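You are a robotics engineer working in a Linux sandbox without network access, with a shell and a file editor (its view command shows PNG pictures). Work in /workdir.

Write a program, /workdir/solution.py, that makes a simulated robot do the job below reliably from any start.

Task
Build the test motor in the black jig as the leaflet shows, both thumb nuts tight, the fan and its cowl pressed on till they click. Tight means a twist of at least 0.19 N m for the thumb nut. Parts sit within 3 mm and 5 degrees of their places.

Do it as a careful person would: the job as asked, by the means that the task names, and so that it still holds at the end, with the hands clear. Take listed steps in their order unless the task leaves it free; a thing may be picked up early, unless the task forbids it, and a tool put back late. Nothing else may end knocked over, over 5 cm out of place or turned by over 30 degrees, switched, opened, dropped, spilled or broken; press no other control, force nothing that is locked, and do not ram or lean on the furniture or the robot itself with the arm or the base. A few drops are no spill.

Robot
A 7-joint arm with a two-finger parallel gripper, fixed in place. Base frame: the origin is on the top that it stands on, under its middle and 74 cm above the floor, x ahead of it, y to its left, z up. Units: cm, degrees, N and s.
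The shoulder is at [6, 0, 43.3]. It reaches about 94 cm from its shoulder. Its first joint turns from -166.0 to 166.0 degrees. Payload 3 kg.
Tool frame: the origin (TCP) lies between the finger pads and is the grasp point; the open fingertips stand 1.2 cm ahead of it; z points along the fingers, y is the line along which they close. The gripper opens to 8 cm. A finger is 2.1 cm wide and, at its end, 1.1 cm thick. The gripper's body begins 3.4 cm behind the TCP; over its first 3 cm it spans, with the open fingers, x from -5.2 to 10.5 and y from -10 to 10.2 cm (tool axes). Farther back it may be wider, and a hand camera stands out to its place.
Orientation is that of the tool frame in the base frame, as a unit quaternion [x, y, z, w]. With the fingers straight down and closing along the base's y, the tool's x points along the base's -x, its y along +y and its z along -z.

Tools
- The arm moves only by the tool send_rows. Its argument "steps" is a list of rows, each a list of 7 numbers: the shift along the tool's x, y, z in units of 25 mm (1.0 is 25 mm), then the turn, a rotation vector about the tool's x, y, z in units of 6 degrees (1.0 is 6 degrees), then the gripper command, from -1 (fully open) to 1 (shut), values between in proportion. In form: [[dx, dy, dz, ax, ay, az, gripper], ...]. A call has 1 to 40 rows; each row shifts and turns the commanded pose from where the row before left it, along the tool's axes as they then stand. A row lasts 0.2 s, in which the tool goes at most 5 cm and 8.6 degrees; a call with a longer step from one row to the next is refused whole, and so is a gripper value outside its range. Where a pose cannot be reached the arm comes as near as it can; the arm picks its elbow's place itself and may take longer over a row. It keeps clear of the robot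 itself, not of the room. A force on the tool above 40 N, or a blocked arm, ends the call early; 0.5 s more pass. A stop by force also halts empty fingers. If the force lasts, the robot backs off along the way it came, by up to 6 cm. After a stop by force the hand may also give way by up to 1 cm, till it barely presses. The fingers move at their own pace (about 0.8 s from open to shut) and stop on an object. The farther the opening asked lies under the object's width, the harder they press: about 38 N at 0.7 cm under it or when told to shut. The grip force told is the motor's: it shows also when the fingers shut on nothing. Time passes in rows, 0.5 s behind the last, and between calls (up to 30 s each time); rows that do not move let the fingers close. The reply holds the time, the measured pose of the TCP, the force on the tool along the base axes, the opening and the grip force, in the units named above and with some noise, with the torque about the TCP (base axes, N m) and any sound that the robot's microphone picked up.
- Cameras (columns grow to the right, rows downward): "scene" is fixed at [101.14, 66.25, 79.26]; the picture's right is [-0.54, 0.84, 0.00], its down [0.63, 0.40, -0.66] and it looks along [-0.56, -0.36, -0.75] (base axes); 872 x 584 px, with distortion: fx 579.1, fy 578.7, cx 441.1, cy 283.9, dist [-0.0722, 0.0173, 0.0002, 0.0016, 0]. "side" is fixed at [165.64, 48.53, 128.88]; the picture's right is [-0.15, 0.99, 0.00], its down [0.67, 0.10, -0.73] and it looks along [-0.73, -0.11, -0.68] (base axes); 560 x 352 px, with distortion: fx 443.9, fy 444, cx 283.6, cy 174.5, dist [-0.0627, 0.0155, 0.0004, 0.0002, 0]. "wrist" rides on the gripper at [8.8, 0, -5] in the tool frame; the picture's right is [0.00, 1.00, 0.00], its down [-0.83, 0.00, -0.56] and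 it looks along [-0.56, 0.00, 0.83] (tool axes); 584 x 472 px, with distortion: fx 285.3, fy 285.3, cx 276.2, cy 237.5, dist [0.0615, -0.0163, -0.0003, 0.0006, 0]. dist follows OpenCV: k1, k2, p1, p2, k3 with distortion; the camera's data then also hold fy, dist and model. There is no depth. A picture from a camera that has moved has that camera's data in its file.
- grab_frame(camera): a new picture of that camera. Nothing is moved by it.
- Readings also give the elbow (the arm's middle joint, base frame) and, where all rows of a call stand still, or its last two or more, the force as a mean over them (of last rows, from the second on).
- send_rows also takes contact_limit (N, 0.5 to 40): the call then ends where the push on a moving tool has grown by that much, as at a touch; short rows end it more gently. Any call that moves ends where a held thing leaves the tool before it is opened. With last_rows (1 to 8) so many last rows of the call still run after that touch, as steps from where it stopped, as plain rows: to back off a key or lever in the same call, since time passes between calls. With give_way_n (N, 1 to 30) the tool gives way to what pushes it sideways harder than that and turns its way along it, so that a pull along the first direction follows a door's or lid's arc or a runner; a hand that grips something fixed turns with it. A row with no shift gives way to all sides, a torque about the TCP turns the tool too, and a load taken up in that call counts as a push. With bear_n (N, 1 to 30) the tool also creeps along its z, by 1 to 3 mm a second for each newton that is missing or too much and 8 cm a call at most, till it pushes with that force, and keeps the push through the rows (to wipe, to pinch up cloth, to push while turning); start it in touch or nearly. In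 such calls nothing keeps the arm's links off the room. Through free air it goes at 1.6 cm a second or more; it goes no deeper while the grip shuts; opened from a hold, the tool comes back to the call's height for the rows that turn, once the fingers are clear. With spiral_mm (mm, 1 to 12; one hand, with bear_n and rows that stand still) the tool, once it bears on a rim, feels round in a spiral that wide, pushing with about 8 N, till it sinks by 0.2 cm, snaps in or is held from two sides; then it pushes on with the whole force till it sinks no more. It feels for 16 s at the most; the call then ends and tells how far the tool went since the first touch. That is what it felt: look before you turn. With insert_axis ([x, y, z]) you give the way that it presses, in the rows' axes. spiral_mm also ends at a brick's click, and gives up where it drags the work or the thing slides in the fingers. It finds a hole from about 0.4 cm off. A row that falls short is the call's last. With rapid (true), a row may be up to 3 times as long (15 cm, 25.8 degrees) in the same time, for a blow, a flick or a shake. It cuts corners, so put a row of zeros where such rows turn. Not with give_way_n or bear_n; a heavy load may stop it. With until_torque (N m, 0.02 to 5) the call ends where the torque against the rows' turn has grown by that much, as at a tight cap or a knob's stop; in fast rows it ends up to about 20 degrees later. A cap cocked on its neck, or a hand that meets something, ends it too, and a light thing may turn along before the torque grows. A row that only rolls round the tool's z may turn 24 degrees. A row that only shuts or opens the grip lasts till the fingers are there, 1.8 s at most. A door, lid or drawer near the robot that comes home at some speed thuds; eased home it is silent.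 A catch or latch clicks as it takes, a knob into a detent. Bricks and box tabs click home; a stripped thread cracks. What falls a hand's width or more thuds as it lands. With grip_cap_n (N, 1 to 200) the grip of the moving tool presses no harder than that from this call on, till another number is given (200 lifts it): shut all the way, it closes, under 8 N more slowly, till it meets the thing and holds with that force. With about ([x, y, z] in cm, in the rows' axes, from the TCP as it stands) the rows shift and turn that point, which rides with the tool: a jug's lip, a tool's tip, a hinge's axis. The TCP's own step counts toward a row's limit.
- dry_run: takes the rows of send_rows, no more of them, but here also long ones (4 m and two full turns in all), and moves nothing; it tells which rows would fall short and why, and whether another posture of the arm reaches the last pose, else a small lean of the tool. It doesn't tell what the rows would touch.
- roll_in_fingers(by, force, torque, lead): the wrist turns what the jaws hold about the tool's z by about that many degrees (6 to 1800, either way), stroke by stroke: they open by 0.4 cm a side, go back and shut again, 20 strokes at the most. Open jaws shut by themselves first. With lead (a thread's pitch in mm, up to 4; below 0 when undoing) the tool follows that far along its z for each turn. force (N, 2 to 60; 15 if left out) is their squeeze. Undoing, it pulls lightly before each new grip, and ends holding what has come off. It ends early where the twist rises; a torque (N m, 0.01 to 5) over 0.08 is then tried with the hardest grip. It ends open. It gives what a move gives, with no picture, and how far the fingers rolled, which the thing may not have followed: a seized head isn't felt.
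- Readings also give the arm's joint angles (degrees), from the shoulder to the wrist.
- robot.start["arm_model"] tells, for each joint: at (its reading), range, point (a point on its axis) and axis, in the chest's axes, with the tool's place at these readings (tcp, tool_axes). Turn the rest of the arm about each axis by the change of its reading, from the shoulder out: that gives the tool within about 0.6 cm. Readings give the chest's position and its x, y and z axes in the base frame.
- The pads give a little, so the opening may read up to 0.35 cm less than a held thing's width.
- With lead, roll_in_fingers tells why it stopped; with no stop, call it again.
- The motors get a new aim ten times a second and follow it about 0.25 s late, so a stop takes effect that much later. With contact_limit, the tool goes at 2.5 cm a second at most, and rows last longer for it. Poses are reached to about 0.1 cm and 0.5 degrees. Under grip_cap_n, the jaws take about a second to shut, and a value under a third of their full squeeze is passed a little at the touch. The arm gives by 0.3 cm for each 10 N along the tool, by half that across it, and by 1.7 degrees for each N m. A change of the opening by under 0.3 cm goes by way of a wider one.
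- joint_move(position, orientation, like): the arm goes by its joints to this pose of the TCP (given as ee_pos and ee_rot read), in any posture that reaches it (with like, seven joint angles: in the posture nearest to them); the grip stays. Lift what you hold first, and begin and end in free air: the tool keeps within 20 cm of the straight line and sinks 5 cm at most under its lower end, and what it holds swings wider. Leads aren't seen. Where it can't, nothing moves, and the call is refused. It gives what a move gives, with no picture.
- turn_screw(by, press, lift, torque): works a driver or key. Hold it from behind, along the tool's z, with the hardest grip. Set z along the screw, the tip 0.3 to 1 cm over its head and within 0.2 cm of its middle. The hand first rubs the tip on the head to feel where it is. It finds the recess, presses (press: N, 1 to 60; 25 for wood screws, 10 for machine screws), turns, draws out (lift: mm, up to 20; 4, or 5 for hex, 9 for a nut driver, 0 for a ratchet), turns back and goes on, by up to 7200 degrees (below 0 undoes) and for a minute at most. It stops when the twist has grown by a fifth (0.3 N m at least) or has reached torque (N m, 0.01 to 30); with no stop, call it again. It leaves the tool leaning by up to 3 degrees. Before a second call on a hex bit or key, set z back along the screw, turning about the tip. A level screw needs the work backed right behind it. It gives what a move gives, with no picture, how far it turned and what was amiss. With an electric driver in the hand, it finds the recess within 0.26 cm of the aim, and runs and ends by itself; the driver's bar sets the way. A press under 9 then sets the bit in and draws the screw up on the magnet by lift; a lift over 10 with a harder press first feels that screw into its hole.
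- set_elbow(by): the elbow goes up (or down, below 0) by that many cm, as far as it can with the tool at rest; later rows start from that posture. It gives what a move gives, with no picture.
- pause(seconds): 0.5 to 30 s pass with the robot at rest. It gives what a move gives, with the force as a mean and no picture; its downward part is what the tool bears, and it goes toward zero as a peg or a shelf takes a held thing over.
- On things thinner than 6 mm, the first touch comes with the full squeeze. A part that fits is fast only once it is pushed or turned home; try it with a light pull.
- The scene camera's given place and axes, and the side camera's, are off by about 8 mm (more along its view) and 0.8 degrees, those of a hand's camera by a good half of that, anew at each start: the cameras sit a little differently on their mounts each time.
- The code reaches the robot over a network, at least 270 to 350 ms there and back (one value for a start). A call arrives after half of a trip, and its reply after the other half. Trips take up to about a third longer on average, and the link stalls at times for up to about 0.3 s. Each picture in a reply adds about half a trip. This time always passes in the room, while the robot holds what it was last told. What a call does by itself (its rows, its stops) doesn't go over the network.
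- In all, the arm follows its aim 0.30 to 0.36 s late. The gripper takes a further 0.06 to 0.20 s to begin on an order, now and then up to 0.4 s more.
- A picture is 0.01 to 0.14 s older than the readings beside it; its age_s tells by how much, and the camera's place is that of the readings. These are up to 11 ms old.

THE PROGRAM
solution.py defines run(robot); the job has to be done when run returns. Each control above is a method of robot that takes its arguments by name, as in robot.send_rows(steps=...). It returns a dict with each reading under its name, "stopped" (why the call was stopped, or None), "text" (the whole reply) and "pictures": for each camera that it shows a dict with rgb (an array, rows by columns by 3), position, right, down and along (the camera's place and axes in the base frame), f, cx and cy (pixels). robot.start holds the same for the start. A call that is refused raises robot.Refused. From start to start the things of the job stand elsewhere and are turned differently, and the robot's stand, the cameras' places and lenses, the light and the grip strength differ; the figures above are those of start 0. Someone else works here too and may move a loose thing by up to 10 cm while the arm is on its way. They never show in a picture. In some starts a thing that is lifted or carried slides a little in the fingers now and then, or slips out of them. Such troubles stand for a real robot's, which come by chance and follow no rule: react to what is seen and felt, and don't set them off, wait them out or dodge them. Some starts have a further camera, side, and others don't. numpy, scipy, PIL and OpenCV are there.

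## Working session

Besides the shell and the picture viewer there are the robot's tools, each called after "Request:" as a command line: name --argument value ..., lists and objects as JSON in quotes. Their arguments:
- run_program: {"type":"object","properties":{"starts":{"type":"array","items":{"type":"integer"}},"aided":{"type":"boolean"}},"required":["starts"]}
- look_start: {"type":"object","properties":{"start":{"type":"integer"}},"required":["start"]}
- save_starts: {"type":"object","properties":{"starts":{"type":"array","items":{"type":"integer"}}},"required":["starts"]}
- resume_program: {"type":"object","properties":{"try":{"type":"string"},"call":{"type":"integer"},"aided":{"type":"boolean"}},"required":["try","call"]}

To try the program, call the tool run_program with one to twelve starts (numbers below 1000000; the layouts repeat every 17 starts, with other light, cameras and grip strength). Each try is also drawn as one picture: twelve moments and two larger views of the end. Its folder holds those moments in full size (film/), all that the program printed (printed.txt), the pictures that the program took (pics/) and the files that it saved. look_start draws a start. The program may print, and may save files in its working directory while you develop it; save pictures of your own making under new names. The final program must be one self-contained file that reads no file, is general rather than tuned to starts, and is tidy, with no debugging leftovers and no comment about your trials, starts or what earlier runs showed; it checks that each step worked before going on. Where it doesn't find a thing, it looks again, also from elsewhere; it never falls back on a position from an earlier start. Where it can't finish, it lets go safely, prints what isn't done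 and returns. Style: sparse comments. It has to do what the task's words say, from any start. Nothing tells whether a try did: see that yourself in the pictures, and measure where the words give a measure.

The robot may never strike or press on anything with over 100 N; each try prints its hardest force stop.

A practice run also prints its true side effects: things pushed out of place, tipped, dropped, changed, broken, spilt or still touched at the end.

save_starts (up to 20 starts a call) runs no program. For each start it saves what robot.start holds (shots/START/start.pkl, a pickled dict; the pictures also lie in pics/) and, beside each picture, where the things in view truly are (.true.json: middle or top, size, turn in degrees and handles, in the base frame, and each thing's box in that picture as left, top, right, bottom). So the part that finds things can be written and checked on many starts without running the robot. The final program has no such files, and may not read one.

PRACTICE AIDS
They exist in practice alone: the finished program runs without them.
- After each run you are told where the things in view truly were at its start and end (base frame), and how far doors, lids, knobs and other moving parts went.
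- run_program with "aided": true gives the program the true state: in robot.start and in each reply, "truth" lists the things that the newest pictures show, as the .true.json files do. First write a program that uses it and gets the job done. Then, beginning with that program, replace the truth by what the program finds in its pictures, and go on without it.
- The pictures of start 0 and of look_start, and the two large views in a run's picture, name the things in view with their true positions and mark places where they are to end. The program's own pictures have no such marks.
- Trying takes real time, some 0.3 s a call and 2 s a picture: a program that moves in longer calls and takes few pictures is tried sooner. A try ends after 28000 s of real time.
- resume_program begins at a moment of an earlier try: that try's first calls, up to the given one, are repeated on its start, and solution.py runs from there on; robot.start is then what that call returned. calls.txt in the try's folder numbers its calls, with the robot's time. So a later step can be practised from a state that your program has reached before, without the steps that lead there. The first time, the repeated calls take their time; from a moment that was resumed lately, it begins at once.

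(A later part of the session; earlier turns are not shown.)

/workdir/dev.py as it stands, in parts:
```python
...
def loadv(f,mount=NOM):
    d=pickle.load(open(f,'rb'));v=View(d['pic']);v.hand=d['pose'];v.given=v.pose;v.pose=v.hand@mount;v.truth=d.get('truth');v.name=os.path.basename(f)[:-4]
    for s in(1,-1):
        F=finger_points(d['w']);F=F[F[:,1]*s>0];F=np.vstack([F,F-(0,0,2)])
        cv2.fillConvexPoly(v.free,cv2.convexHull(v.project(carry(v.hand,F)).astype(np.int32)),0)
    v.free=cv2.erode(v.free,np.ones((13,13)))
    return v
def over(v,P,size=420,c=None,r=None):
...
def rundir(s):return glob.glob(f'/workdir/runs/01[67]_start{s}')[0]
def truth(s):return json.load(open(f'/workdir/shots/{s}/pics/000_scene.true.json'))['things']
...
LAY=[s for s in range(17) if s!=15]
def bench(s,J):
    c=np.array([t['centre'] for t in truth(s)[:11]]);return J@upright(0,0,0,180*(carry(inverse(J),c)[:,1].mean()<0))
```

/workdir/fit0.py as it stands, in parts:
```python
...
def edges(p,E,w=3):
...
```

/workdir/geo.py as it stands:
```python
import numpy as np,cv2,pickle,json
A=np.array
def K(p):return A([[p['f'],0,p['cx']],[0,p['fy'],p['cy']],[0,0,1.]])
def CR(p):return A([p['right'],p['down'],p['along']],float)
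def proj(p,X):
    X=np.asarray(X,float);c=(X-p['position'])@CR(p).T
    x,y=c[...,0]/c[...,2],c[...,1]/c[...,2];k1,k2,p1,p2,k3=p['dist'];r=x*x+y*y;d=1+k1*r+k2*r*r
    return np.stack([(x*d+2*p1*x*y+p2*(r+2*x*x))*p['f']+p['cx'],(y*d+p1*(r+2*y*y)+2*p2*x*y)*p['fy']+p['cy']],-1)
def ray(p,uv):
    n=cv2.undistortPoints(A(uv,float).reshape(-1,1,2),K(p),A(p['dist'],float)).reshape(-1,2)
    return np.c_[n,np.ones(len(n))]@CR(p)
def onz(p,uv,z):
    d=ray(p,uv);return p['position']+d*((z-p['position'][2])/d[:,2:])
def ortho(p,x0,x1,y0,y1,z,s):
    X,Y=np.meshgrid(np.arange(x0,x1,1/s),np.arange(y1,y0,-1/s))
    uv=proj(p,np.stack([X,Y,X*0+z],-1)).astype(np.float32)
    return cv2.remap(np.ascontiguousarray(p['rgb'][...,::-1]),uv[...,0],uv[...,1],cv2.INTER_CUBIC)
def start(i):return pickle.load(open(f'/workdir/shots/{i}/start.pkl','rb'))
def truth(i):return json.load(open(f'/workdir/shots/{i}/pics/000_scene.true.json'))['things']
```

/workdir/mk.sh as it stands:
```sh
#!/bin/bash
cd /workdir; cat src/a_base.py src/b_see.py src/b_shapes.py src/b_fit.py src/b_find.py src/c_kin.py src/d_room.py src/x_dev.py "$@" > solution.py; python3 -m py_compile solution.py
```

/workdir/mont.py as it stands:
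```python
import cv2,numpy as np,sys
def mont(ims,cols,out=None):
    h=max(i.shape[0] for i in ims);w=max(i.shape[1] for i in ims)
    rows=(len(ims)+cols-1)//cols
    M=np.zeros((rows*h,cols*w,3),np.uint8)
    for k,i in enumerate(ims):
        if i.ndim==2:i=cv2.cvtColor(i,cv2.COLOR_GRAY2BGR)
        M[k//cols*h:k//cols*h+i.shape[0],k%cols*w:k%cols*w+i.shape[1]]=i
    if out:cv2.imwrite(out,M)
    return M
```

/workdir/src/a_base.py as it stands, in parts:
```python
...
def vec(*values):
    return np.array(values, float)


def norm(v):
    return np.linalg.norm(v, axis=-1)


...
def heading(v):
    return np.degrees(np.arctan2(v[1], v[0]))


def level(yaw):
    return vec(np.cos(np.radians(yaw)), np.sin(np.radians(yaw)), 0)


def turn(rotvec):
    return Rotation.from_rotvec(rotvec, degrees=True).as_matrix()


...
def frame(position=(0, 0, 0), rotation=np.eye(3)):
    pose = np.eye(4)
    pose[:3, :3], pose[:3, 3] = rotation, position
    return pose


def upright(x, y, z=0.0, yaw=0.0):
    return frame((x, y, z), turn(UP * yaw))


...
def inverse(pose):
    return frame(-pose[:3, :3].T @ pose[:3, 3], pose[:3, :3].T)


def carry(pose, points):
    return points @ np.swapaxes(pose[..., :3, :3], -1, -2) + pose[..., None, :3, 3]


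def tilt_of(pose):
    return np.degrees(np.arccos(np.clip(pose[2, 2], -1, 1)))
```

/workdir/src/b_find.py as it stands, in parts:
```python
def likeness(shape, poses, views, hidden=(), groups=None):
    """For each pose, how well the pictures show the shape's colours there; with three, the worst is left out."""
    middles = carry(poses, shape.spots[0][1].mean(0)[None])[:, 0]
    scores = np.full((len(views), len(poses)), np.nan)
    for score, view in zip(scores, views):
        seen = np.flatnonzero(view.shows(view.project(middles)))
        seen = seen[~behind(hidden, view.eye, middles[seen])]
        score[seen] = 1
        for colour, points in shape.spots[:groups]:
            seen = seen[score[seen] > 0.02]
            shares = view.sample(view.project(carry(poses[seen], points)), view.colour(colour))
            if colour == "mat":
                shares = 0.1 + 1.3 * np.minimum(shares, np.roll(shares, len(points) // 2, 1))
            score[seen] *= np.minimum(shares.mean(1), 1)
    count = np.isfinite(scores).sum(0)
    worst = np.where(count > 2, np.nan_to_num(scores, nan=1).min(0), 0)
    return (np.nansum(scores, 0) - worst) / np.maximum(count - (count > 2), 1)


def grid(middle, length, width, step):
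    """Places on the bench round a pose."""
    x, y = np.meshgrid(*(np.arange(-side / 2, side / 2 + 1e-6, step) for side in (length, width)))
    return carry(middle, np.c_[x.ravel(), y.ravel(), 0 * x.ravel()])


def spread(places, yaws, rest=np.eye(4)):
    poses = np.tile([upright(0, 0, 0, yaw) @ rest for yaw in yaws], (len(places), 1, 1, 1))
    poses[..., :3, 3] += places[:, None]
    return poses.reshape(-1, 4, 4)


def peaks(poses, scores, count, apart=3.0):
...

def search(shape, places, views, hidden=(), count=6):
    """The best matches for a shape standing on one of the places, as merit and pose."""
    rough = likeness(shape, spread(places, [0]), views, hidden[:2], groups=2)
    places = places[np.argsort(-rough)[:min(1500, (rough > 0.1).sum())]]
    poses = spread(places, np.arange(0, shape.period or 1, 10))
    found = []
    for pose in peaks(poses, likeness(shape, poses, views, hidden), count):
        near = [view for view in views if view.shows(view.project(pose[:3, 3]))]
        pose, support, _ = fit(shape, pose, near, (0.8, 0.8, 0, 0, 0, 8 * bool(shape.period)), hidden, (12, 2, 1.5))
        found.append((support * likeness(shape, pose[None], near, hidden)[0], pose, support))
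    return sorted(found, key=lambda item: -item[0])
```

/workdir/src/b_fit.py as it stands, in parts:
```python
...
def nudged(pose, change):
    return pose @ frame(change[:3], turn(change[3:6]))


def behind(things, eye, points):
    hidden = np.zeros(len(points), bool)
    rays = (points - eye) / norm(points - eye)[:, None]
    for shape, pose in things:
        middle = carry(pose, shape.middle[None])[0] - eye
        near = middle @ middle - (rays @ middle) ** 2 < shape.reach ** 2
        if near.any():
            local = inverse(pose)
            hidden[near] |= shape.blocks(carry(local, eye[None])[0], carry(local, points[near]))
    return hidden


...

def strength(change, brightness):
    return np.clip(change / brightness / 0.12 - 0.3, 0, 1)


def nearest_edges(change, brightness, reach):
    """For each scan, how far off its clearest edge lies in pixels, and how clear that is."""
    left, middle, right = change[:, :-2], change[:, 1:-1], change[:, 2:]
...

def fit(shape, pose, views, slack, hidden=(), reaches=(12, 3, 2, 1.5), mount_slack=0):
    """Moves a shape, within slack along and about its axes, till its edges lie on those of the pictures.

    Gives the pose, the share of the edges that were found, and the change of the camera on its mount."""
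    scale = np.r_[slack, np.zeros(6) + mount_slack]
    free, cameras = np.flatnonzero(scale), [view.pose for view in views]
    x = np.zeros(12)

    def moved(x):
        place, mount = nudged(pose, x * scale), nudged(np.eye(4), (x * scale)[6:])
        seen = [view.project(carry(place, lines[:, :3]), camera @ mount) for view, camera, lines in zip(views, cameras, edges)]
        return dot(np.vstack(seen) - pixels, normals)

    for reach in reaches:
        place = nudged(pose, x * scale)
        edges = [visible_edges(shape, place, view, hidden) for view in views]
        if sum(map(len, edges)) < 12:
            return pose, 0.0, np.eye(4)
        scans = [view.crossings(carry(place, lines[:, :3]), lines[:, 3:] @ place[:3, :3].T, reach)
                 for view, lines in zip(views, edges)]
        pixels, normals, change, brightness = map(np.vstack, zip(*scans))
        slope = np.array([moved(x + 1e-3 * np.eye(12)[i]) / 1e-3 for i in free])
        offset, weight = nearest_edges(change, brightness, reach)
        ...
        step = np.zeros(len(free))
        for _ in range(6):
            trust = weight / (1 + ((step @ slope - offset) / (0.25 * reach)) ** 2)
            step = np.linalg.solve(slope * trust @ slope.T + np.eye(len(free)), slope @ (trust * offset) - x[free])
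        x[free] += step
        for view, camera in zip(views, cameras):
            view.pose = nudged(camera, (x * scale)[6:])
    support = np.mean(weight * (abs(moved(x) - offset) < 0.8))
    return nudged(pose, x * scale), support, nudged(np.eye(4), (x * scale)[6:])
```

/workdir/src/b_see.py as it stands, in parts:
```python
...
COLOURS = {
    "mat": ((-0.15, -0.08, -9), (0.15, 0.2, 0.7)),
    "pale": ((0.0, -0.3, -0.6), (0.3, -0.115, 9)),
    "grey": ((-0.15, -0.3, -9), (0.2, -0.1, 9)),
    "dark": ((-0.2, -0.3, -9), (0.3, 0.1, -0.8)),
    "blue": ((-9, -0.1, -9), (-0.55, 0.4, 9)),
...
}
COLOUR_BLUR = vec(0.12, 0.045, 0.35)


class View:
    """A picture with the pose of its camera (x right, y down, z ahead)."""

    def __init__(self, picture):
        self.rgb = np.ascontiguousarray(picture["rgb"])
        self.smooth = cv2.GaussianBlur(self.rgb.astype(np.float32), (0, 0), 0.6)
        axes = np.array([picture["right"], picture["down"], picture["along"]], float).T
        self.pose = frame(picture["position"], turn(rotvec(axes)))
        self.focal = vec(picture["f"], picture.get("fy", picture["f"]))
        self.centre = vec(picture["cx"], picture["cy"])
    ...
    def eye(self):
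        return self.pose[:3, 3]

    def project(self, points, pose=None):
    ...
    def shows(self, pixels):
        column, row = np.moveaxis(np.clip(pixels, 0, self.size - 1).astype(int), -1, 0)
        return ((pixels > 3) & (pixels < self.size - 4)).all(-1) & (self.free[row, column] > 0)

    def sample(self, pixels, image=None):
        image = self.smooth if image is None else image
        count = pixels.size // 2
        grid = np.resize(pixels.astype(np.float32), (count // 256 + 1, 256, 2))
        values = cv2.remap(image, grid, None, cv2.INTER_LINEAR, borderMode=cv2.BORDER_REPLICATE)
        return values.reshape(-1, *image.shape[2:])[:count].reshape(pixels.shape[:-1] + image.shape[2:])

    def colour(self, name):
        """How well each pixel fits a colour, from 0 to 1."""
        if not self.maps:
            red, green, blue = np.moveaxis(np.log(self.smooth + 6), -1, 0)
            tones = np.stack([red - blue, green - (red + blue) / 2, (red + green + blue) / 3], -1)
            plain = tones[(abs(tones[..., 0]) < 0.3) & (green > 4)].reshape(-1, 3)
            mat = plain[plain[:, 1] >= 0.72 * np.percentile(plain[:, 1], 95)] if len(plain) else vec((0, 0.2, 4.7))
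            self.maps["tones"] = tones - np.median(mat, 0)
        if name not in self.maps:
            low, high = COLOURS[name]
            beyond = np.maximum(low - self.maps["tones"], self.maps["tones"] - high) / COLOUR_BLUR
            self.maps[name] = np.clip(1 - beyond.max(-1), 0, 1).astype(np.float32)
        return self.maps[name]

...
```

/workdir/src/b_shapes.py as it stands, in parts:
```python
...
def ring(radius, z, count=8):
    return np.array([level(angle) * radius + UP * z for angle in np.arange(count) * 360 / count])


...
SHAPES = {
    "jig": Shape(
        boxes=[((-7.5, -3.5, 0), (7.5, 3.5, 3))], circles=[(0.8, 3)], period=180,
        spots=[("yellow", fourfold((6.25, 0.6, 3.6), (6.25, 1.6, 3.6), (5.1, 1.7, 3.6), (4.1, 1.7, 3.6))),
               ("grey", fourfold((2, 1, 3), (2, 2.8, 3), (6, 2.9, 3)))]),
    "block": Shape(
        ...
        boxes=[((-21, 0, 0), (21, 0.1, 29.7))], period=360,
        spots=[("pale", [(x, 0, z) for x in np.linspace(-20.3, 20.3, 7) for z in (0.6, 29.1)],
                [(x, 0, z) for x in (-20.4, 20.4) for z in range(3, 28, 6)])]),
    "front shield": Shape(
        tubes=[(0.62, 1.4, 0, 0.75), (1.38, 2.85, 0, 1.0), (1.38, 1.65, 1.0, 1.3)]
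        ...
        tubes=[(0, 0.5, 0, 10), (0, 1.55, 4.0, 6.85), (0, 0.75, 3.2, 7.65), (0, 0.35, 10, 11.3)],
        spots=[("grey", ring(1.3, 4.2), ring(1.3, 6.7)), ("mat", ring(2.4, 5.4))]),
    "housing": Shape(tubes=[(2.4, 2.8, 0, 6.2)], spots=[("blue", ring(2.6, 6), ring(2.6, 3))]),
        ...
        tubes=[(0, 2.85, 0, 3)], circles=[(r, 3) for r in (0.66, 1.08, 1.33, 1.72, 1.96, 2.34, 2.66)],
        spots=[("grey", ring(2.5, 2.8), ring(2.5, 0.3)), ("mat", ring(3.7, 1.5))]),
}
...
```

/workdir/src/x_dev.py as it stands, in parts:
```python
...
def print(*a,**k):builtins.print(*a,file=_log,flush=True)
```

View /workdir/v/a.png

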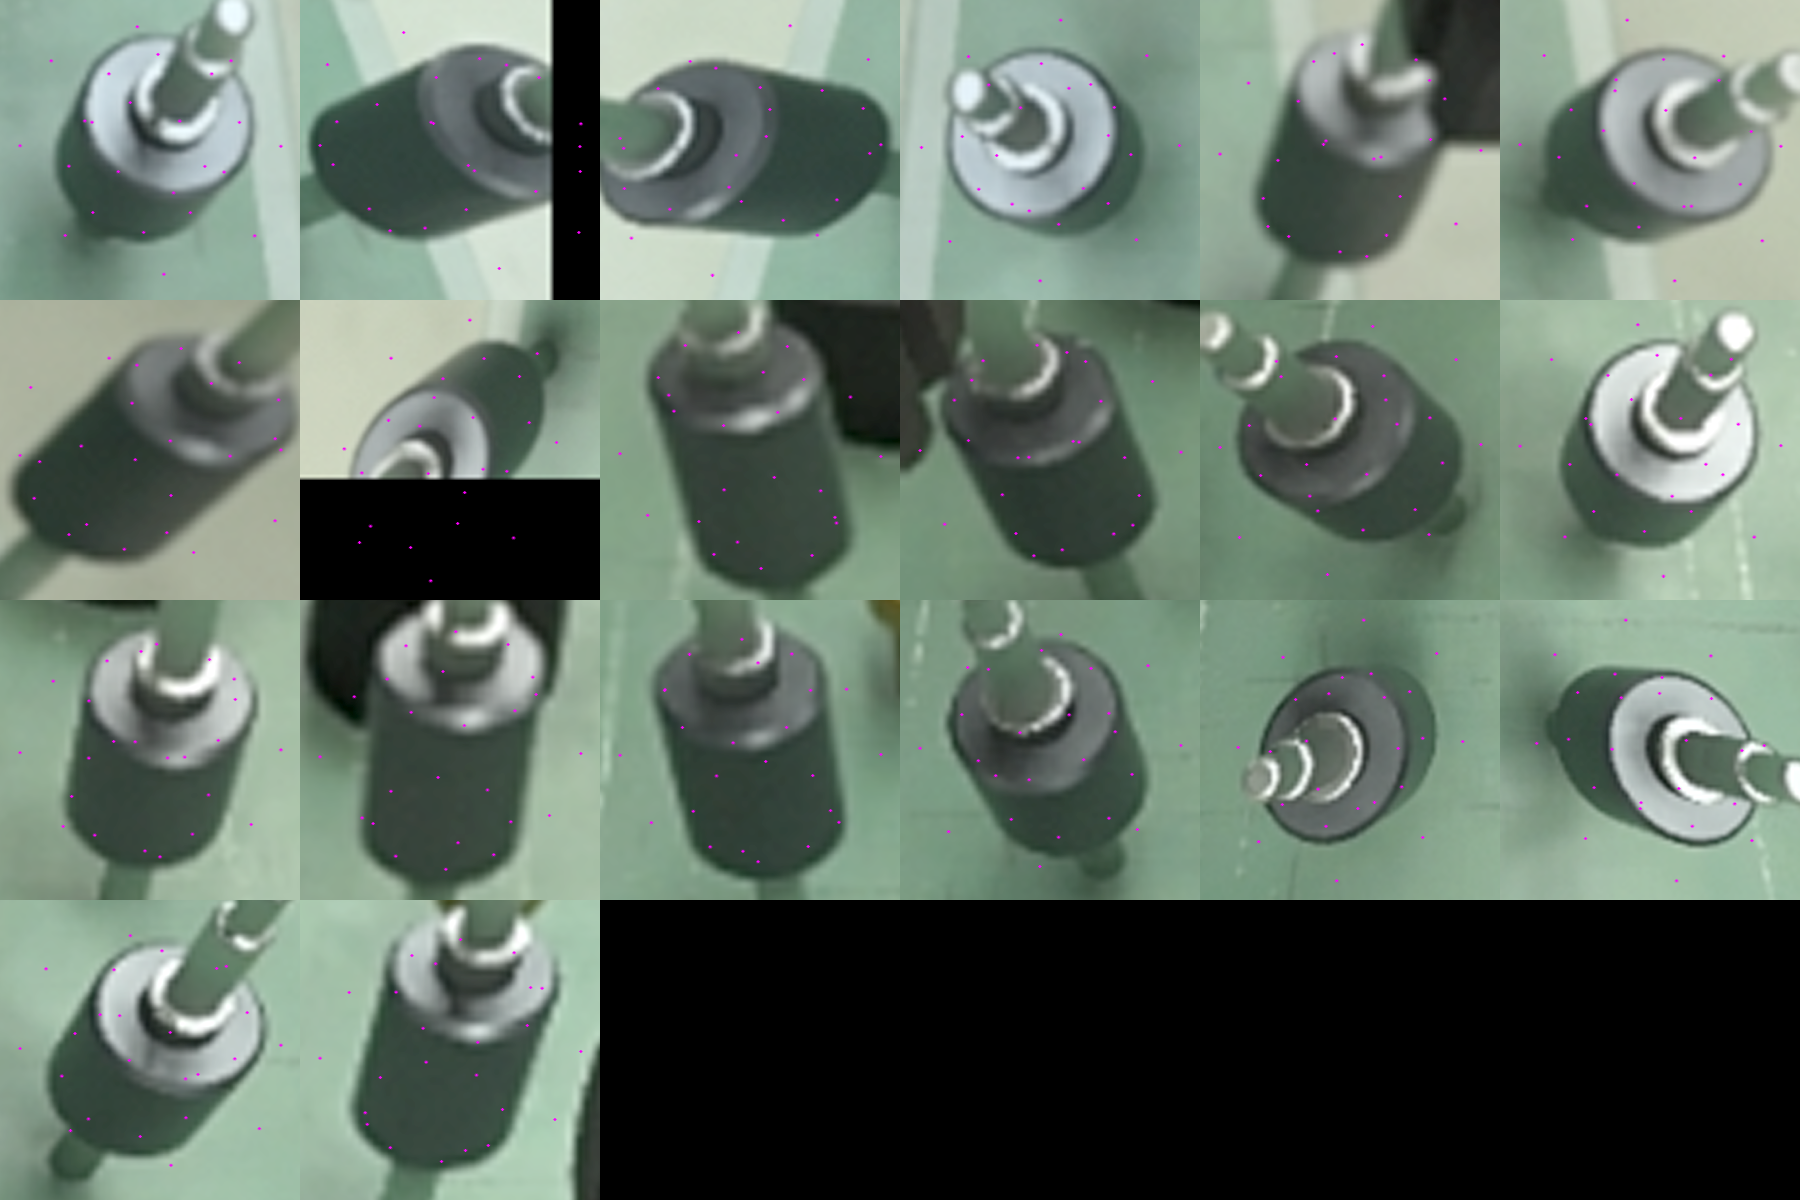

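```bash
cd /workdir && python3 - <<'E'
s=open('src/b_see.py').read()
s=s.replace('''        if name not in self.maps:
''','''            change = np.hypot(*(norm(np.gradient(self.smooth, axis=axis)) for axis in (0, 1)))
            self.maps["edge"] = cv2.dilate(strength(change, norm(self.smooth) + 25), np.ones((3, 3)))
        if name not in self.maps:
''')
s=s.replace('''class View:
''','''def strength(change, brightness):
    return np.clip(change / brightness / 0.12 - 0.3, 0, 1)


class View:
''')
open('src/b_see.py','w').write(s)
s=open('src/b_fit.py').read()
s=s.replace('''def strength(change, brightness):
    return np.clip(change / brightness / 0.12 - 0.3, 0, 1)


''','')
open('src/b_fit.py','w').write(s)
s=open('src/b_shapes.py').read()
s=s.replace('''[("grey", ring(1.3, 4.2), ring(1.3, 6.7)), ("mat", ring(2.4, 5.4))]''','''[("grey", ring(1.15, 6.85)), ("edge", ring(1.55, 6.85), ring(0.6, 7.65, 4), ring(0.35, 11.3, 4)),
               ("mat", ring(2.4, 5.4))]''')
s=s.replace('''("grey", ring(2.5, 2.8), ring(2.5, 0.3)), ("mat", ring(3.7, 1.5))''','''("grey", ring(2.5, 2.8), ring(2.5, 0.3)), ("mat", ring(3.7, 1.5)), ("edge", ring(1.5, 3), ring(2.4, 3))''')
open('src/b_shapes.py','w').write(s)
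s=open('src/b_find.py').read()
s=s.replace("0.1 + 1.3 * np.minimum","0.3 + np.minimum")
s=s.replace("return (np.nansum(scores, 0) - worst) / np.maximum(count - (count > 2), 1)","return (np.nansum(scores, 0) - worst) / (count - (count > 2) + 0.3)")
s=s.replace("        near = [view for view in views if view.shows(view.project(pose[:3, 3]))]\n","""        middle = carry(pose, shape.middle[None])
        near = [view for view in views if view.shows(view.project(middle))[0] and not behind(hidden, view.eye, middle)[0]]
        near = sorted(near, key=lambda view: norm(view.eye - middle))[:4]
""")
open('src/b_find.py','w').write(s)
E
python3 t17.py; python3 -m cProfile -s cumtime t17.py 0 | head -30
```

```text
0 17s hous 62/2? stat 31/0? bear 52,49/0st nut 55,42/2? rear 59/25fr fron 55/2? fan 69/9? cowl 58/2? bloc /58?,3? roto 42/3?
1 18s hous 65(0.1)/3? stat 17/2? bear 53,49/0? nut 48,41/6? rear 52/18fr fron 43/4? fan 54/10? cowl 41/2? bloc /53?,6? roto 37/5?
2 17s hous 67/2? stat 14/0? bear 45,42/0st nut 35,23/4? rear 35(0.1)/18fr fron 40/2? fan 44/5? cowl 34/1fr bloc /37?,7? roto 33/5?
3 19s hous 63/3? stat 9/0? bear 39,22/0st nut 63(0.2),18(0.1)/9? rear 40/12fr fron 27/4? fan 62/7? cowl 45/4? bloc /55?,9? roto 16/6?
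4 18s hous 69/1? stat 8/1? bear 52,51/0st nut 36,30/0st rear 37(0.1)/23fr fron 43/1? fan 42/5? cowl 34/1? bloc /36?,1? roto 30/4?
5 15s hous 53/3? stat 21/0? bear 49,40/0? nut 40,32/2? rear 36/21fr fron 45/1? fan 33/17co cowl 42(0.2)/2? bloc /57?,4? roto 48/4?
6 15s hous 65/1? stat 26/0? bear 53,45/0st nut 55(0.2),52/7? rear 56/20fr fron 43/2? fan 66/9? cowl 52/2? bloc /49?,7? roto 54/6?
7 16s hous 61/3? stat 25/0? bear 63,60/0st nut 51,37/0st rear 54/8fr fron 29/2? fan 46/14co cowl 47/2fr bloc /61?,5? roto 56/8?
8 15s hous 70/2? stat 24/1? bear 57(0.1),52/0? nut 55,28(0.3)/9? rear 31(0.1)/19fr fron 45/2? fan 65/16co cowl 29/3ro bloc /58?,6? roto 47/6?
9 14s hous 60(0.1)/5? stat 15/0? bear 40(0.2),38/0st nut 48,40(0.1)/5? rear 42/22fr fron 41/3? fan 42/8co cowl 29(0.1)/6? bloc /53?,6? roto 37/6?
0 16s hous 62/2? stat 31/0? bear 52,49/0st nut 55,42/2? rear 59/25fr fron 55/2? fan 69/9? cowl 58/2? bloc /58?,3? roto 42/3?
         1490961 function calls (1474722 primitive calls) in 17.102 seconds

   Ordered by: cumulative time

   ncalls  tottime  percall  cumtime  percall filename:lineno(function)
    518/1    0.030    0.000   17.108   17.108 {built-in method builtins.exec}
        1    0.013    0.013   17.108   17.108 t17.py:1(<module>)
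       10    0.009    0.001   16.004    1.600 <string>:43(search)
       73    0.296    0.004    9.993    0.137 <string>:3(likeness)
       53    0.052    0.001    5.736    0.108 <string>:47(fit)
     1016    1.820    0.002    3.990    0.004 <string>:73(colour)
     5393    3.041    0.001    3.551    0.001 <string>:43(project)
    39032    2.804    0.000    2.804    0.000 {method 'reduce' of 'numpy.ufunc' objects}
       53    1.225    0.023    2.801    0.053 <string>:38(best_trial)
       71    0.005    0.000    2.416    0.034 __init__.py:1(<module>)
     7719    0.009    0.000    1.767    0.000 {method 'max' of 'numpy.ndarray' objects}
     7719    0.005    0.000    1.758    0.000 _methods.py:41(_amax)
    34097    0.045    0.000    1.591    0.000 fromnumeric.py:51(_wrapfunc)
    15710    0.047    0.000    1.574    0.000 fromnumeric.py:2241(clip)
    15710    0.017    0.000    1.498    0.000 {method 'clip' of 'numpy.ndarray' objects}
    15710    1.481    0.000    1.481    0.000 _methods.py:98(_clip)
      567    0.215    0.000    1.265    0.002 <string>:89(crossings)
    15010    1.182    0.000    1.234    0.000 <string>:71(carry)
      567    0.017    0.000    1.151    0.002 <string>:21(visible_edges)
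     1278    0.238    0.000    1.030    0.001 <string>:9(behind)
    629/1    0.006    0.000    0.933    0.933 <frozen importlib._bootstrap>:1349(_find_and_load)
    627/1    0.004    0.000    0.933    0.933 <frozen importlib._bootstrap>:1304(_find_and_load_unlocked)
    600/1    0.003    0.000    0.933    0.933 <frozen importlib._bootstrap>:911(_load_unlocked)
    490/1    0.002    0.000    0.933    0.933 <frozen importlib._bootstrap_external>:1017(exec_module)Traceback (most recent call last):
  File "/workdir/t17.py", line 12, in <module>
    f=search(SHAPES[n],P,V,hid)
  File "<string>", line 54, in search
  File "<string>", line 18, in likeness
    return umr_minimum(a, axis, None, out, keepdims, initial, where)
ValueError: zero-size array to reduction operation minimum which has no identity
```

```bash
cd /workdir && python3 - <<'E'
s=open('src/b_find.py').read()
s=s.replace("np.nan_to_num(scores, nan=1).min(0), 0)","np.nan_to_num(scores, nan=1).min(0, initial=1), 0)")
a=s.index("def search(")
s=s[:a]+'''def facing(views, point, hidden=()):
    """The views that show a point, the nearest first."""
    views = [view for view in views if view.shows(view.project(point)) and not behind(hidden, view.eye, point[None])[0]]
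    return sorted(views, key=lambda view: norm(view.eye - point))


def search(shape, places, views, hidden=(), count=5, yaws=None, rest=np.eye(4)):
    """The best match for a shape that rests on one of the places, as merit and pose."""
    if yaws is None:
        rough = likeness(shape, spread(places, [0]), views, hidden[:2], groups=2)
        places = places[np.argsort(-rough)[:min(1200, (rough > 0.08).sum())]]
        yaws = np.arange(0, shape.period or 1, 10)
    poses = spread(places, yaws, rest)
    found = []
    for pose in peaks(poses, likeness(shape, poses, views, hidden), count):
        near = facing(views, carry(pose, shape.middle[None])[0], hidden)[:4]
        pose, support, _ = fit(shape, pose, near, (0.8, 0.8, 0, 0, 0, 8 * (len(yaws) > 1)), hidden, (12, 2, 1.5), rest=rest)
        found.append((support * likeness(shape, pose[None], near, hidden)[0], pose, support))
    return sorted(found, key=lambda item: -item[0])
'''
open('src/b_find.py','w').write(s)
s=open('src/b_fit.py').read()
s=s.replace("mount_slack=0):","mount_slack=0, rest=np.eye(4)):").replace('''    """Moves a shape, within slack along and about its axes, till its edges lie on those of the pictures.
''','''    """Moves a shape, within slack along and about the axes it has before rest, till it lies on the pictures' edges.
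''')
s=s.replace('''    def moved(x):
        place, mount = nudged(pose, x * scale), nudged''','''    def placed(x):
        return nudged(pose @ inverse(rest), x * scale) @ rest

    def moved(x):
        place, mount = placed(x), nudged''').replace("place = nudged(pose, x * scale)","place = placed(x)").replace("return nudged(pose, x * scale), support","return placed(x), support")
open('src/b_fit.py','w').write(s)
s=open('src/b_see.py').read()
s=s.replace('''            tones = np.stack([red - blue, green - (red + blue) / 2, (red + green + blue) / 3], -1)
            plain = tones[(abs(tones[..., 0]) < 0.3) & (green > 4)].reshape(-1, 3)
            mat = plain[plain[:, 1] >= 0.72 * np.percentile(plain[:, 1], 95)] if len(plain) else vec((0, 0.2, 4.7))
            self.maps["tones"] = tones - np.median(mat, 0)
''','''            tones = np.array([red - blue, green - (red + blue) / 2, (red + green + blue) / 3])
            plain = np.vstack([tones[:, (abs(tones[0]) < 0.3) & (green > 4)].T[::7], (0, 0.2, 4.7)])
            mat = plain[plain[:, 1] >= 0.72 * np.percentile(plain[:, 1], 95)]
            self.maps["tones"] = tones - np.median(mat, 0).astype(np.float32)[:, None, None]
''').replace('''            low, high = COLOURS[name]
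            beyond = np.maximum(low - self.maps["tones"], self.maps["tones"] - high) / COLOUR_BLUR
            self.maps[name] = np.clip(1 - beyond.max(-1), 0, 1).astype(np.float32)
''','''            beyond = [np.maximum(low - tone, tone - high) / blur
                      for tone, low, high, blur in zip(self.maps["tones"], *COLOURS[name], COLOUR_BLUR)]
            self.maps[name] = np.clip(1 - np.max(beyond, 0), 0, 1)
''').replace("COLOUR_BLUR = vec(0.12, 0.045, 0.35)","COLOUR_BLUR = 0.12, 0.045, 0.35")
s=s.replace('''    "blue":''','''    "white": ((-0.05, -0.3, 0.25), (0.35, -0.13, 9)),
    "blue":''')
open('src/b_see.py','w').write(s)
s=open('src/b_shapes.py').read()
a=s.index('''        spots=[("pale", [(x, 0, z)''');b=s.index('''    "front shield"''')
s=s[:a]+'''        spots=[("white", [(x, 0, z) for x in np.linspace(-19, 19, 9) for z in np.linspace(2, 28, 6)]),
               ("edge", [(x, 0, z) for x in np.linspace(-20, 20, 9) for z in (0, 29.7)],
                [(x, 0, z) for x in (-21, 21) for z in range(3, 28, 4)])]),
'''+s[b:]
s+='LEAFLET_LEAN = frame(rotation=turn((-27, 0, 0)))\n'
open('src/b_shapes.py','w').write(s)
E
cat > t21.py <<'E'
from dev import *
import geo
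cal=pickle.load(open('cal.pkl','rb'));ims=[]
for s in LAY:
    t0=time.time()
    J,M=cal[s];B=bench(s,J);V=[loadv(f,M) for f in sorted(glob.glob(rundir(s)+'/s*.pkl'))]
    v=View(geo.start(s)['pictures']['scene']);S=SHAPES['leaflet']
    r=search(SHAPES['jig'],grid(upright(45,0),50,110,.5),[v],count=3)
    print(s,'jig',[round(m,2) for m,p,su in r],(r[0][1]-J)[:2,3].round(1),end=' ')
    R=[search(S,grid(b@upright(0,27),60,22,.7),[v],count=2,yaws=heading(b[:3,0])+np.arange(-20,21,4),rest=LEAFLET_LEAN) for b in(B,B@upright(0,0,0,180))]
    p=R[0][0][1]
    q,su,_=fit(S,p,V,(2.5,2.5,0,0,0,4),reaches=(20,12,4,2),rest=LEAFLET_LEAN)
    q2,su2,_=fit(S,q,V,(.5,.5,.5,2,0,1),reaches=(4,3,2),rest=LEAFLET_LEAN)
    lf=[(vec(*t['centre'])+level(t['yaw']-90)*9.65-q[:3,3])[:2].round(1) for t in truth(s) if t['name']=='leaflet']
    print([[round(m,2) for m,p,su in r] for r in R],(p-q)[:2,3].round(1),round(su,2),round(su2,2),q2[2,3].round(2),tilt_of(q2).round(1),carry(inverse(B),q[None,:3,3])[0].round(1),lf,'%.1fs'%(time.time()-t0))
    w=max(V,key=lambda v:v.shows(v.project(carry(q,S.lines[:,:3]))).mean())
    ims.append(over(w,carry(q,S.lines[::3,:3]),300))
mont(ims,6,'v/a.png')
E
python3 t21.py
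```

```text
0 jig [np.float64(0.56), np.float64(0.02), np.float64(0.01)] [ 1.7 -2. ] [[np.float64(0.25), np.float64(0.1)], [np.float64(0.05), np.float64(0.04)]] [ 2.  -1.9] 0.66 0.8 0.59 30.2 [-19.2  28.2  -0. ] [] 9.9s
1 jig [np.float64(0.56), np.float64(0.11), np.float64(0.11)] [-0.1  0.8] [[np.float64(0.3), np.float64(0.15)], [np.float64(0.04), np.float64(0.04)]] [ 3.7 -0.1] 0.32 0.48 0.81 29.6 [-15.5  22.6  -0. ] [array([ 3.5, -0.4])] 3.9s
2 jig [np.float64(0.53), np.float64(0.07), np.float64(0.06)] [1.5 0.5] [[np.float64(0.31), np.float64(0.17)], [np.float64(0.04), np.float64(0.04)]] [1.2 0.4] 0.51 0.82 0.59 30.2 [-16.7  28.2  -0. ] [] 3.6s
3 jig [np.float64(0.45), np.float64(0.12), np.float64(0.1)] [-0.5 -0.4] [[np.float64(0.24), np.float64(0.15)], [np.float64(0.4), np.float64(0.38)]] [-0.6 -0.5] 0.46 0.68 0.54 30.2 [-19.   20.9  -0. ] [array([-0.1, -0.2])] 3.5s
4 jig [np.float64(0.64), np.float64(0.1), np.float64(0.07)] [-0.5  1.3] [[np.float64(0.31), np.float64(0.14)], [np.float64(0.02), np.float64(0.02)]] [-0.5  1. ] 0.56 0.9 0.5 29.0 [-10.4  29.7  -0. ] [array([-0.2,  0.3])] 2.2s
5 jig [np.float64(0.47), np.float64(0.07), np.float64(0.03)] [0.6 0.2] [[np.float64(0.22), np.float64(0.13)], [np.float64(0.03), np.float64(0.01)]] [ 0.1 -0.9] 0.58 0.73 0.57 30.4 [-6.8 28.3  0. ] [] 2.9s
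6 jig [np.float64(0.56), np.float64(0.08), np.float64(0.07)] [-0.6  0.7] [[np.float64(0.25), np.float64(0.2)], [np.float64(0.02), np.float64(0.0)]] [0.3 2.1] 0.44 0.44 -0.07 24.6 [-19.4  28.9   0. ] [array([ 2.1, -0.5])] 2.5s
7 jig [np.float64(0.44), np.float64(0.15), np.float64(0.1)] [ 0.3 -1.9] [[np.float64(0.29), np.float64(0.21)], [np.float64(0.18), np.float64(0.15)]] [-0.9 -1.7] 0.29 0.29 0.11 27.9 [-13.7  34.1   0. ] [] 2.9s
8 jig [np.float64(0.6), np.float64(0.08), np.float64(0.03)] [2.3 2.3] [[np.float64(0.29), np.float64(0.05)], [np.float64(0.03), np.float64(0.03)]] [-0.4  1.6] 0.49 0.53 0.17 28.9 [-19.5  27.4  -0. ] [array([-1.9,  0.4])] 3.1s
9 jig [np.float64(0.53), np.float64(0.09), np.float64(0.08)] [-1.9 -0.5] [[np.float64(0.17), np.float64(0.12)], [np.float64(0.03), np.float64(0.03)]] [ 0.1 -2.5] 0.34 0.62 0.72 25.4 [-16.8  28.2   0. ] [] 2.1s
10 jig [np.float64(0.54), np.float64(0.08), np.float64(0.03)] [-0.4 -0.9] [[np.float64(0.22), np.float64(0.12)], [np.float64(0.04), np.float64(0.04)]] [-0.9 -0.1] 0.26 0.51 0.59 31.8 [-19.2  25.   -0. ] [array([-1.4,  1.1])] 2.3s
11 jig [np.float64(0.55), np.float64(0.08), np.float64(0.06)] [-0.3 -0.5] [[np.float64(0.22), np.float64(0.17)], [np.float64(0.02), np.float64(0.02)]] [-0.5 -1.7] 0.45 0.86 0.7 30.3 [-8.2 28.8  0. ] [array([0.2, 0.2])] 2.1s
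12 jig [np.float64(0.65), np.float64(0.08), np.float64(0.03)] [-0.3  0.2] [[np.float64(0.33), np.float64(0.12)], [np.float64(0.05), np.float64(0.05)]] [-2.  -0.8] 0.63 0.64 0.13 27.9 [-19.5  29.1   0. ] [] 2.1s
13 jig [np.float64(0.53), np.float64(0.11), np.float64(0.06)] [ 0.6 -1.4] [[np.float64(0.26), np.float64(0.21)], [np.float64(0.02), np.float64(0.02)]] [-0.3 -1.8] 0.28 0.36 0.17 25.9 [-18.2  25.8   0. ] [array([-1.8,  2.1])] 2.3s
14 jig [np.float64(0.6), np.float64(0.05), np.float64(0.05)] [-0.3  2.2] [[np.float64(0.24), np.float64(0.1)], [np.float64(0.05), np.float64(0.04)]] [-0.2  2.4] 0.62 0.86 0.65 29.5 [-9.5 29.8 -0. ] [] 3.2s
16 jig [np.float64(0.6), np.float64(0.03), np.float64(0.01)] [-0.4 -0.5] [[np.float64(0.28), np.float64(0.19)], [np.float64(0.03), np.float64(0.03)]] [-1.1 -0.4] 0.53 0.83 0.56 29.7 [-15.5  30.5   0. ] [] 2.2s
```

View /workdir/v/a.png

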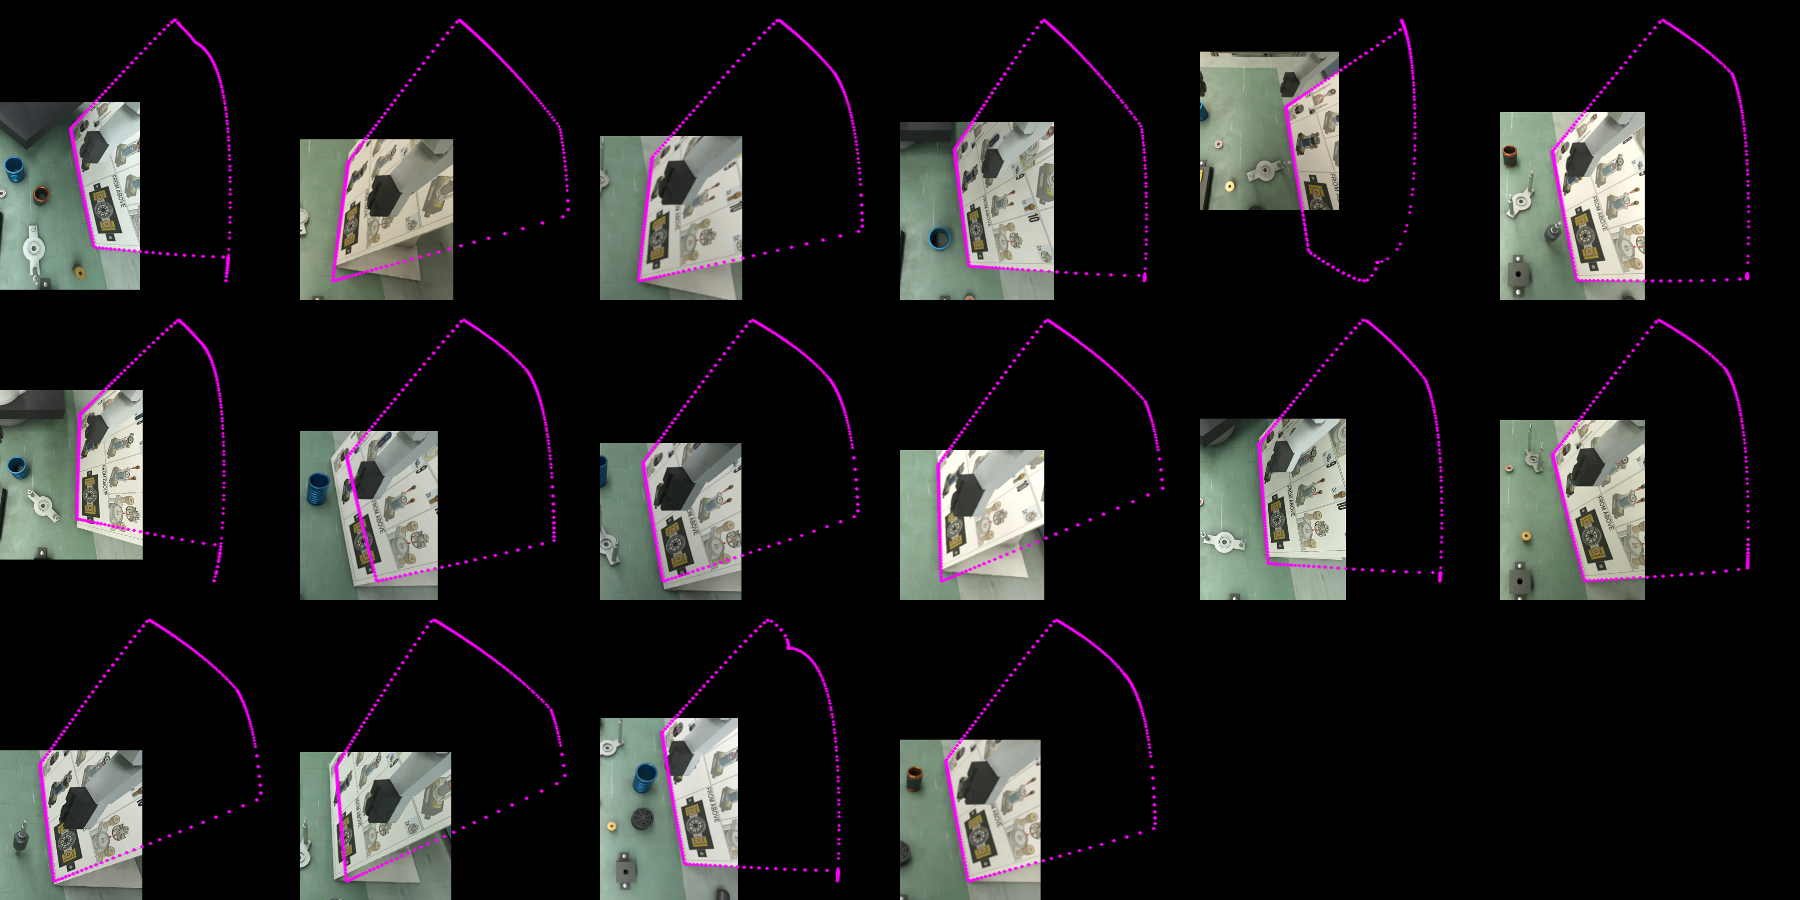

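```bash
cd /workdir && sed -i 's/LEAFLET_LEAN = .*/LEAFLET_LEAN = frame((0, 0, 0.6), turn((-30, 0, 0)))/' src/b_shapes.py && cat > t21.py <<'E'
from dev import *
import geo
cal=pickle.load(open('cal.pkl','rb'));ims=[];out={}
for s in LAY:
    t0=time.time()
    J,M=cal[s];B=bench(s,J);V=[loadv(f,M) for f in sorted(glob.glob(rundir(s)+'/s*.pkl'))]
    v=View(geo.start(s)['pictures']['scene']);S=SHAPES['leaflet']
    print(s,[round(float(v.sample(v.project(grid(b@upright(0,23),60,6,1)),v.colour('mat')).mean()),2) for b in(B,B@upright(0,0,0,180))],end=' ')
    R=search(S,grid(B@upright(0,27),60,22,.7),[v],count=3,yaws=heading(B[:3,0])+np.arange(-20,21,4),rest=LEAFLET_LEAN)
    p=R[0][1];t1=time.time()
    R2=search(S,grid(p@inverse(LEAFLET_LEAN),8,8,.4),V,count=2,yaws=heading(p[:3,0])+np.arange(-6,7,1.5),rest=LEAFLET_LEAN);q=R2[0][1]
    lf=[carry(inverse(q@inverse(LEAFLET_LEAN)),vec(t['centre']))[0].round(1) for t in truth(s) if t['name']=='leaflet']
    print([round(float(m),2) for m,p,su in R+R2],round(R2[0][2],2),(p-q)[:2,3].round(1),carry(inverse(B),q[None,:3,3])[0].round(1),lf,'%.1fs %.1fs'%(t1-t0,time.time()-t1));out[s]=q@inverse(LEAFLET_LEAN)
pickle.dump(out,open('leaf.pkl','wb'))
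E
python3 t21.py
```

```text
0 [0.86, 0.0] [0.5, 0.28, 0.21, 0.0, 0.0] 0.99 [ 2.6 -2.5] [-19.2  27.9   0.6] [] 2.5s 0.6s
1 [0.59, 0.07] [0.29, 0.11, 0.04, 0.18, 0.17] 0.97 [ 0.1 -0. ] [-19.   23.    0.6] [array([ 0. ,  9.6, 13.3])] 1.7s 0.5s
2 [0.93, 0.0] [0.41, 0.18, 0.14, 0.0, 0.0] 0.38 [-2.4  0.7] [-20.2  28.6   0.6] [] 0.9s 0.5s
3 [0.45, 0.22] [0.5, 0.12, 0.09, 0.2, 0.1] 0.72 [ 1.8 -0.6] [-21.6  20.6   0.6] [array([ 2.5,  9.7, 13.3])] 0.8s 0.6s
4 [0.84, 0.21] [0.52, 0.21, 0.09, 0.04, 0.0] 0.37 [-0.6  2.5] [-9.6 30.   0.6] [array([-3. ,  8.6, 13.3])] 1.8s 0.5s
5 [0.99, 0.0] [0.36, 0.18, 0.15, 0.31, 0.13] 0.99 [-0.2 -0.1] [-6.8 28.   0.6] [] 0.7s 0.5s
6 [0.94, 0.14] [0.37, 0.23, 0.17, 0.31, 0.09] 1.0 [-0.9  0.8] [-17.3  28.4   0.6] [array([-0. ,  9.5, 13.3])] 1.3s 0.5s
7 [0.82, 0.02] [0.31, 0.21, 0.13, 0.04, 0.03] 0.22 [ 1.2 -3. ] [-9.6 31.8  0.6] [] 2.4s 0.5s
8 [0.85, 0.0] [0.37, 0.21, 0.17, 0.0, 0.0] 0.65 [-4.   2.5] [-23.1  27.    0.6] [array([ 5.6,  9.7, 13.3])] 1.9s 0.5s
9 [0.99, 0.0] [0.23, 0.14, 0.04, 0.35, 0.0] 1.0 [-2.4 -1.3] [-19.4  28.2   0.6] [] 1.1s 0.5s
10 [0.75, 0.08] [0.4, 0.15, 0.11, 0.22, 0.09] 0.62 [-2.2 -2.9] [-20.8  27.9   0.6] [array([-0.5,  6.5, 13.3])] 2.4s 0.6s
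11 [0.91, 0.15] [0.33, 0.13, 0.06, 0.06, 0.01] 0.51 [2.4 2. ] [-8.4 32.2  0.6] [array([ 0.1,  6.1, 13.3])] 2.0s 0.4s
12 [0.93, 0.0] [0.54, 0.24, 0.09, 0.18, 0.0] 0.71 [-4.1  0.3] [-21.9  28.9   0.6] [] 0.9s 0.5s
13 [0.82, 0.07] [0.27, 0.24, 0.06, 0.32, 0.1] 1.0 [ 1.2 -0.7] [-18.5  23.1   0.6] [array([ 0. ,  9.6, 13.3])] 2.1s 0.6s
14 [0.87, 0.02] [0.39, 0.19, 0.15, 0.18, 0.0] 0.7 [-3.7  3. ] [-12.9  29.3   0.6] [] 2.1s 0.6s
16 [0.93, 0.0] [0.38, 0.12, 0.1, 0.0, 0.0] 0.27 [ 2.4 -2. ] [-11.6  32.1   0.6] [] 0.6s 0.5s
```

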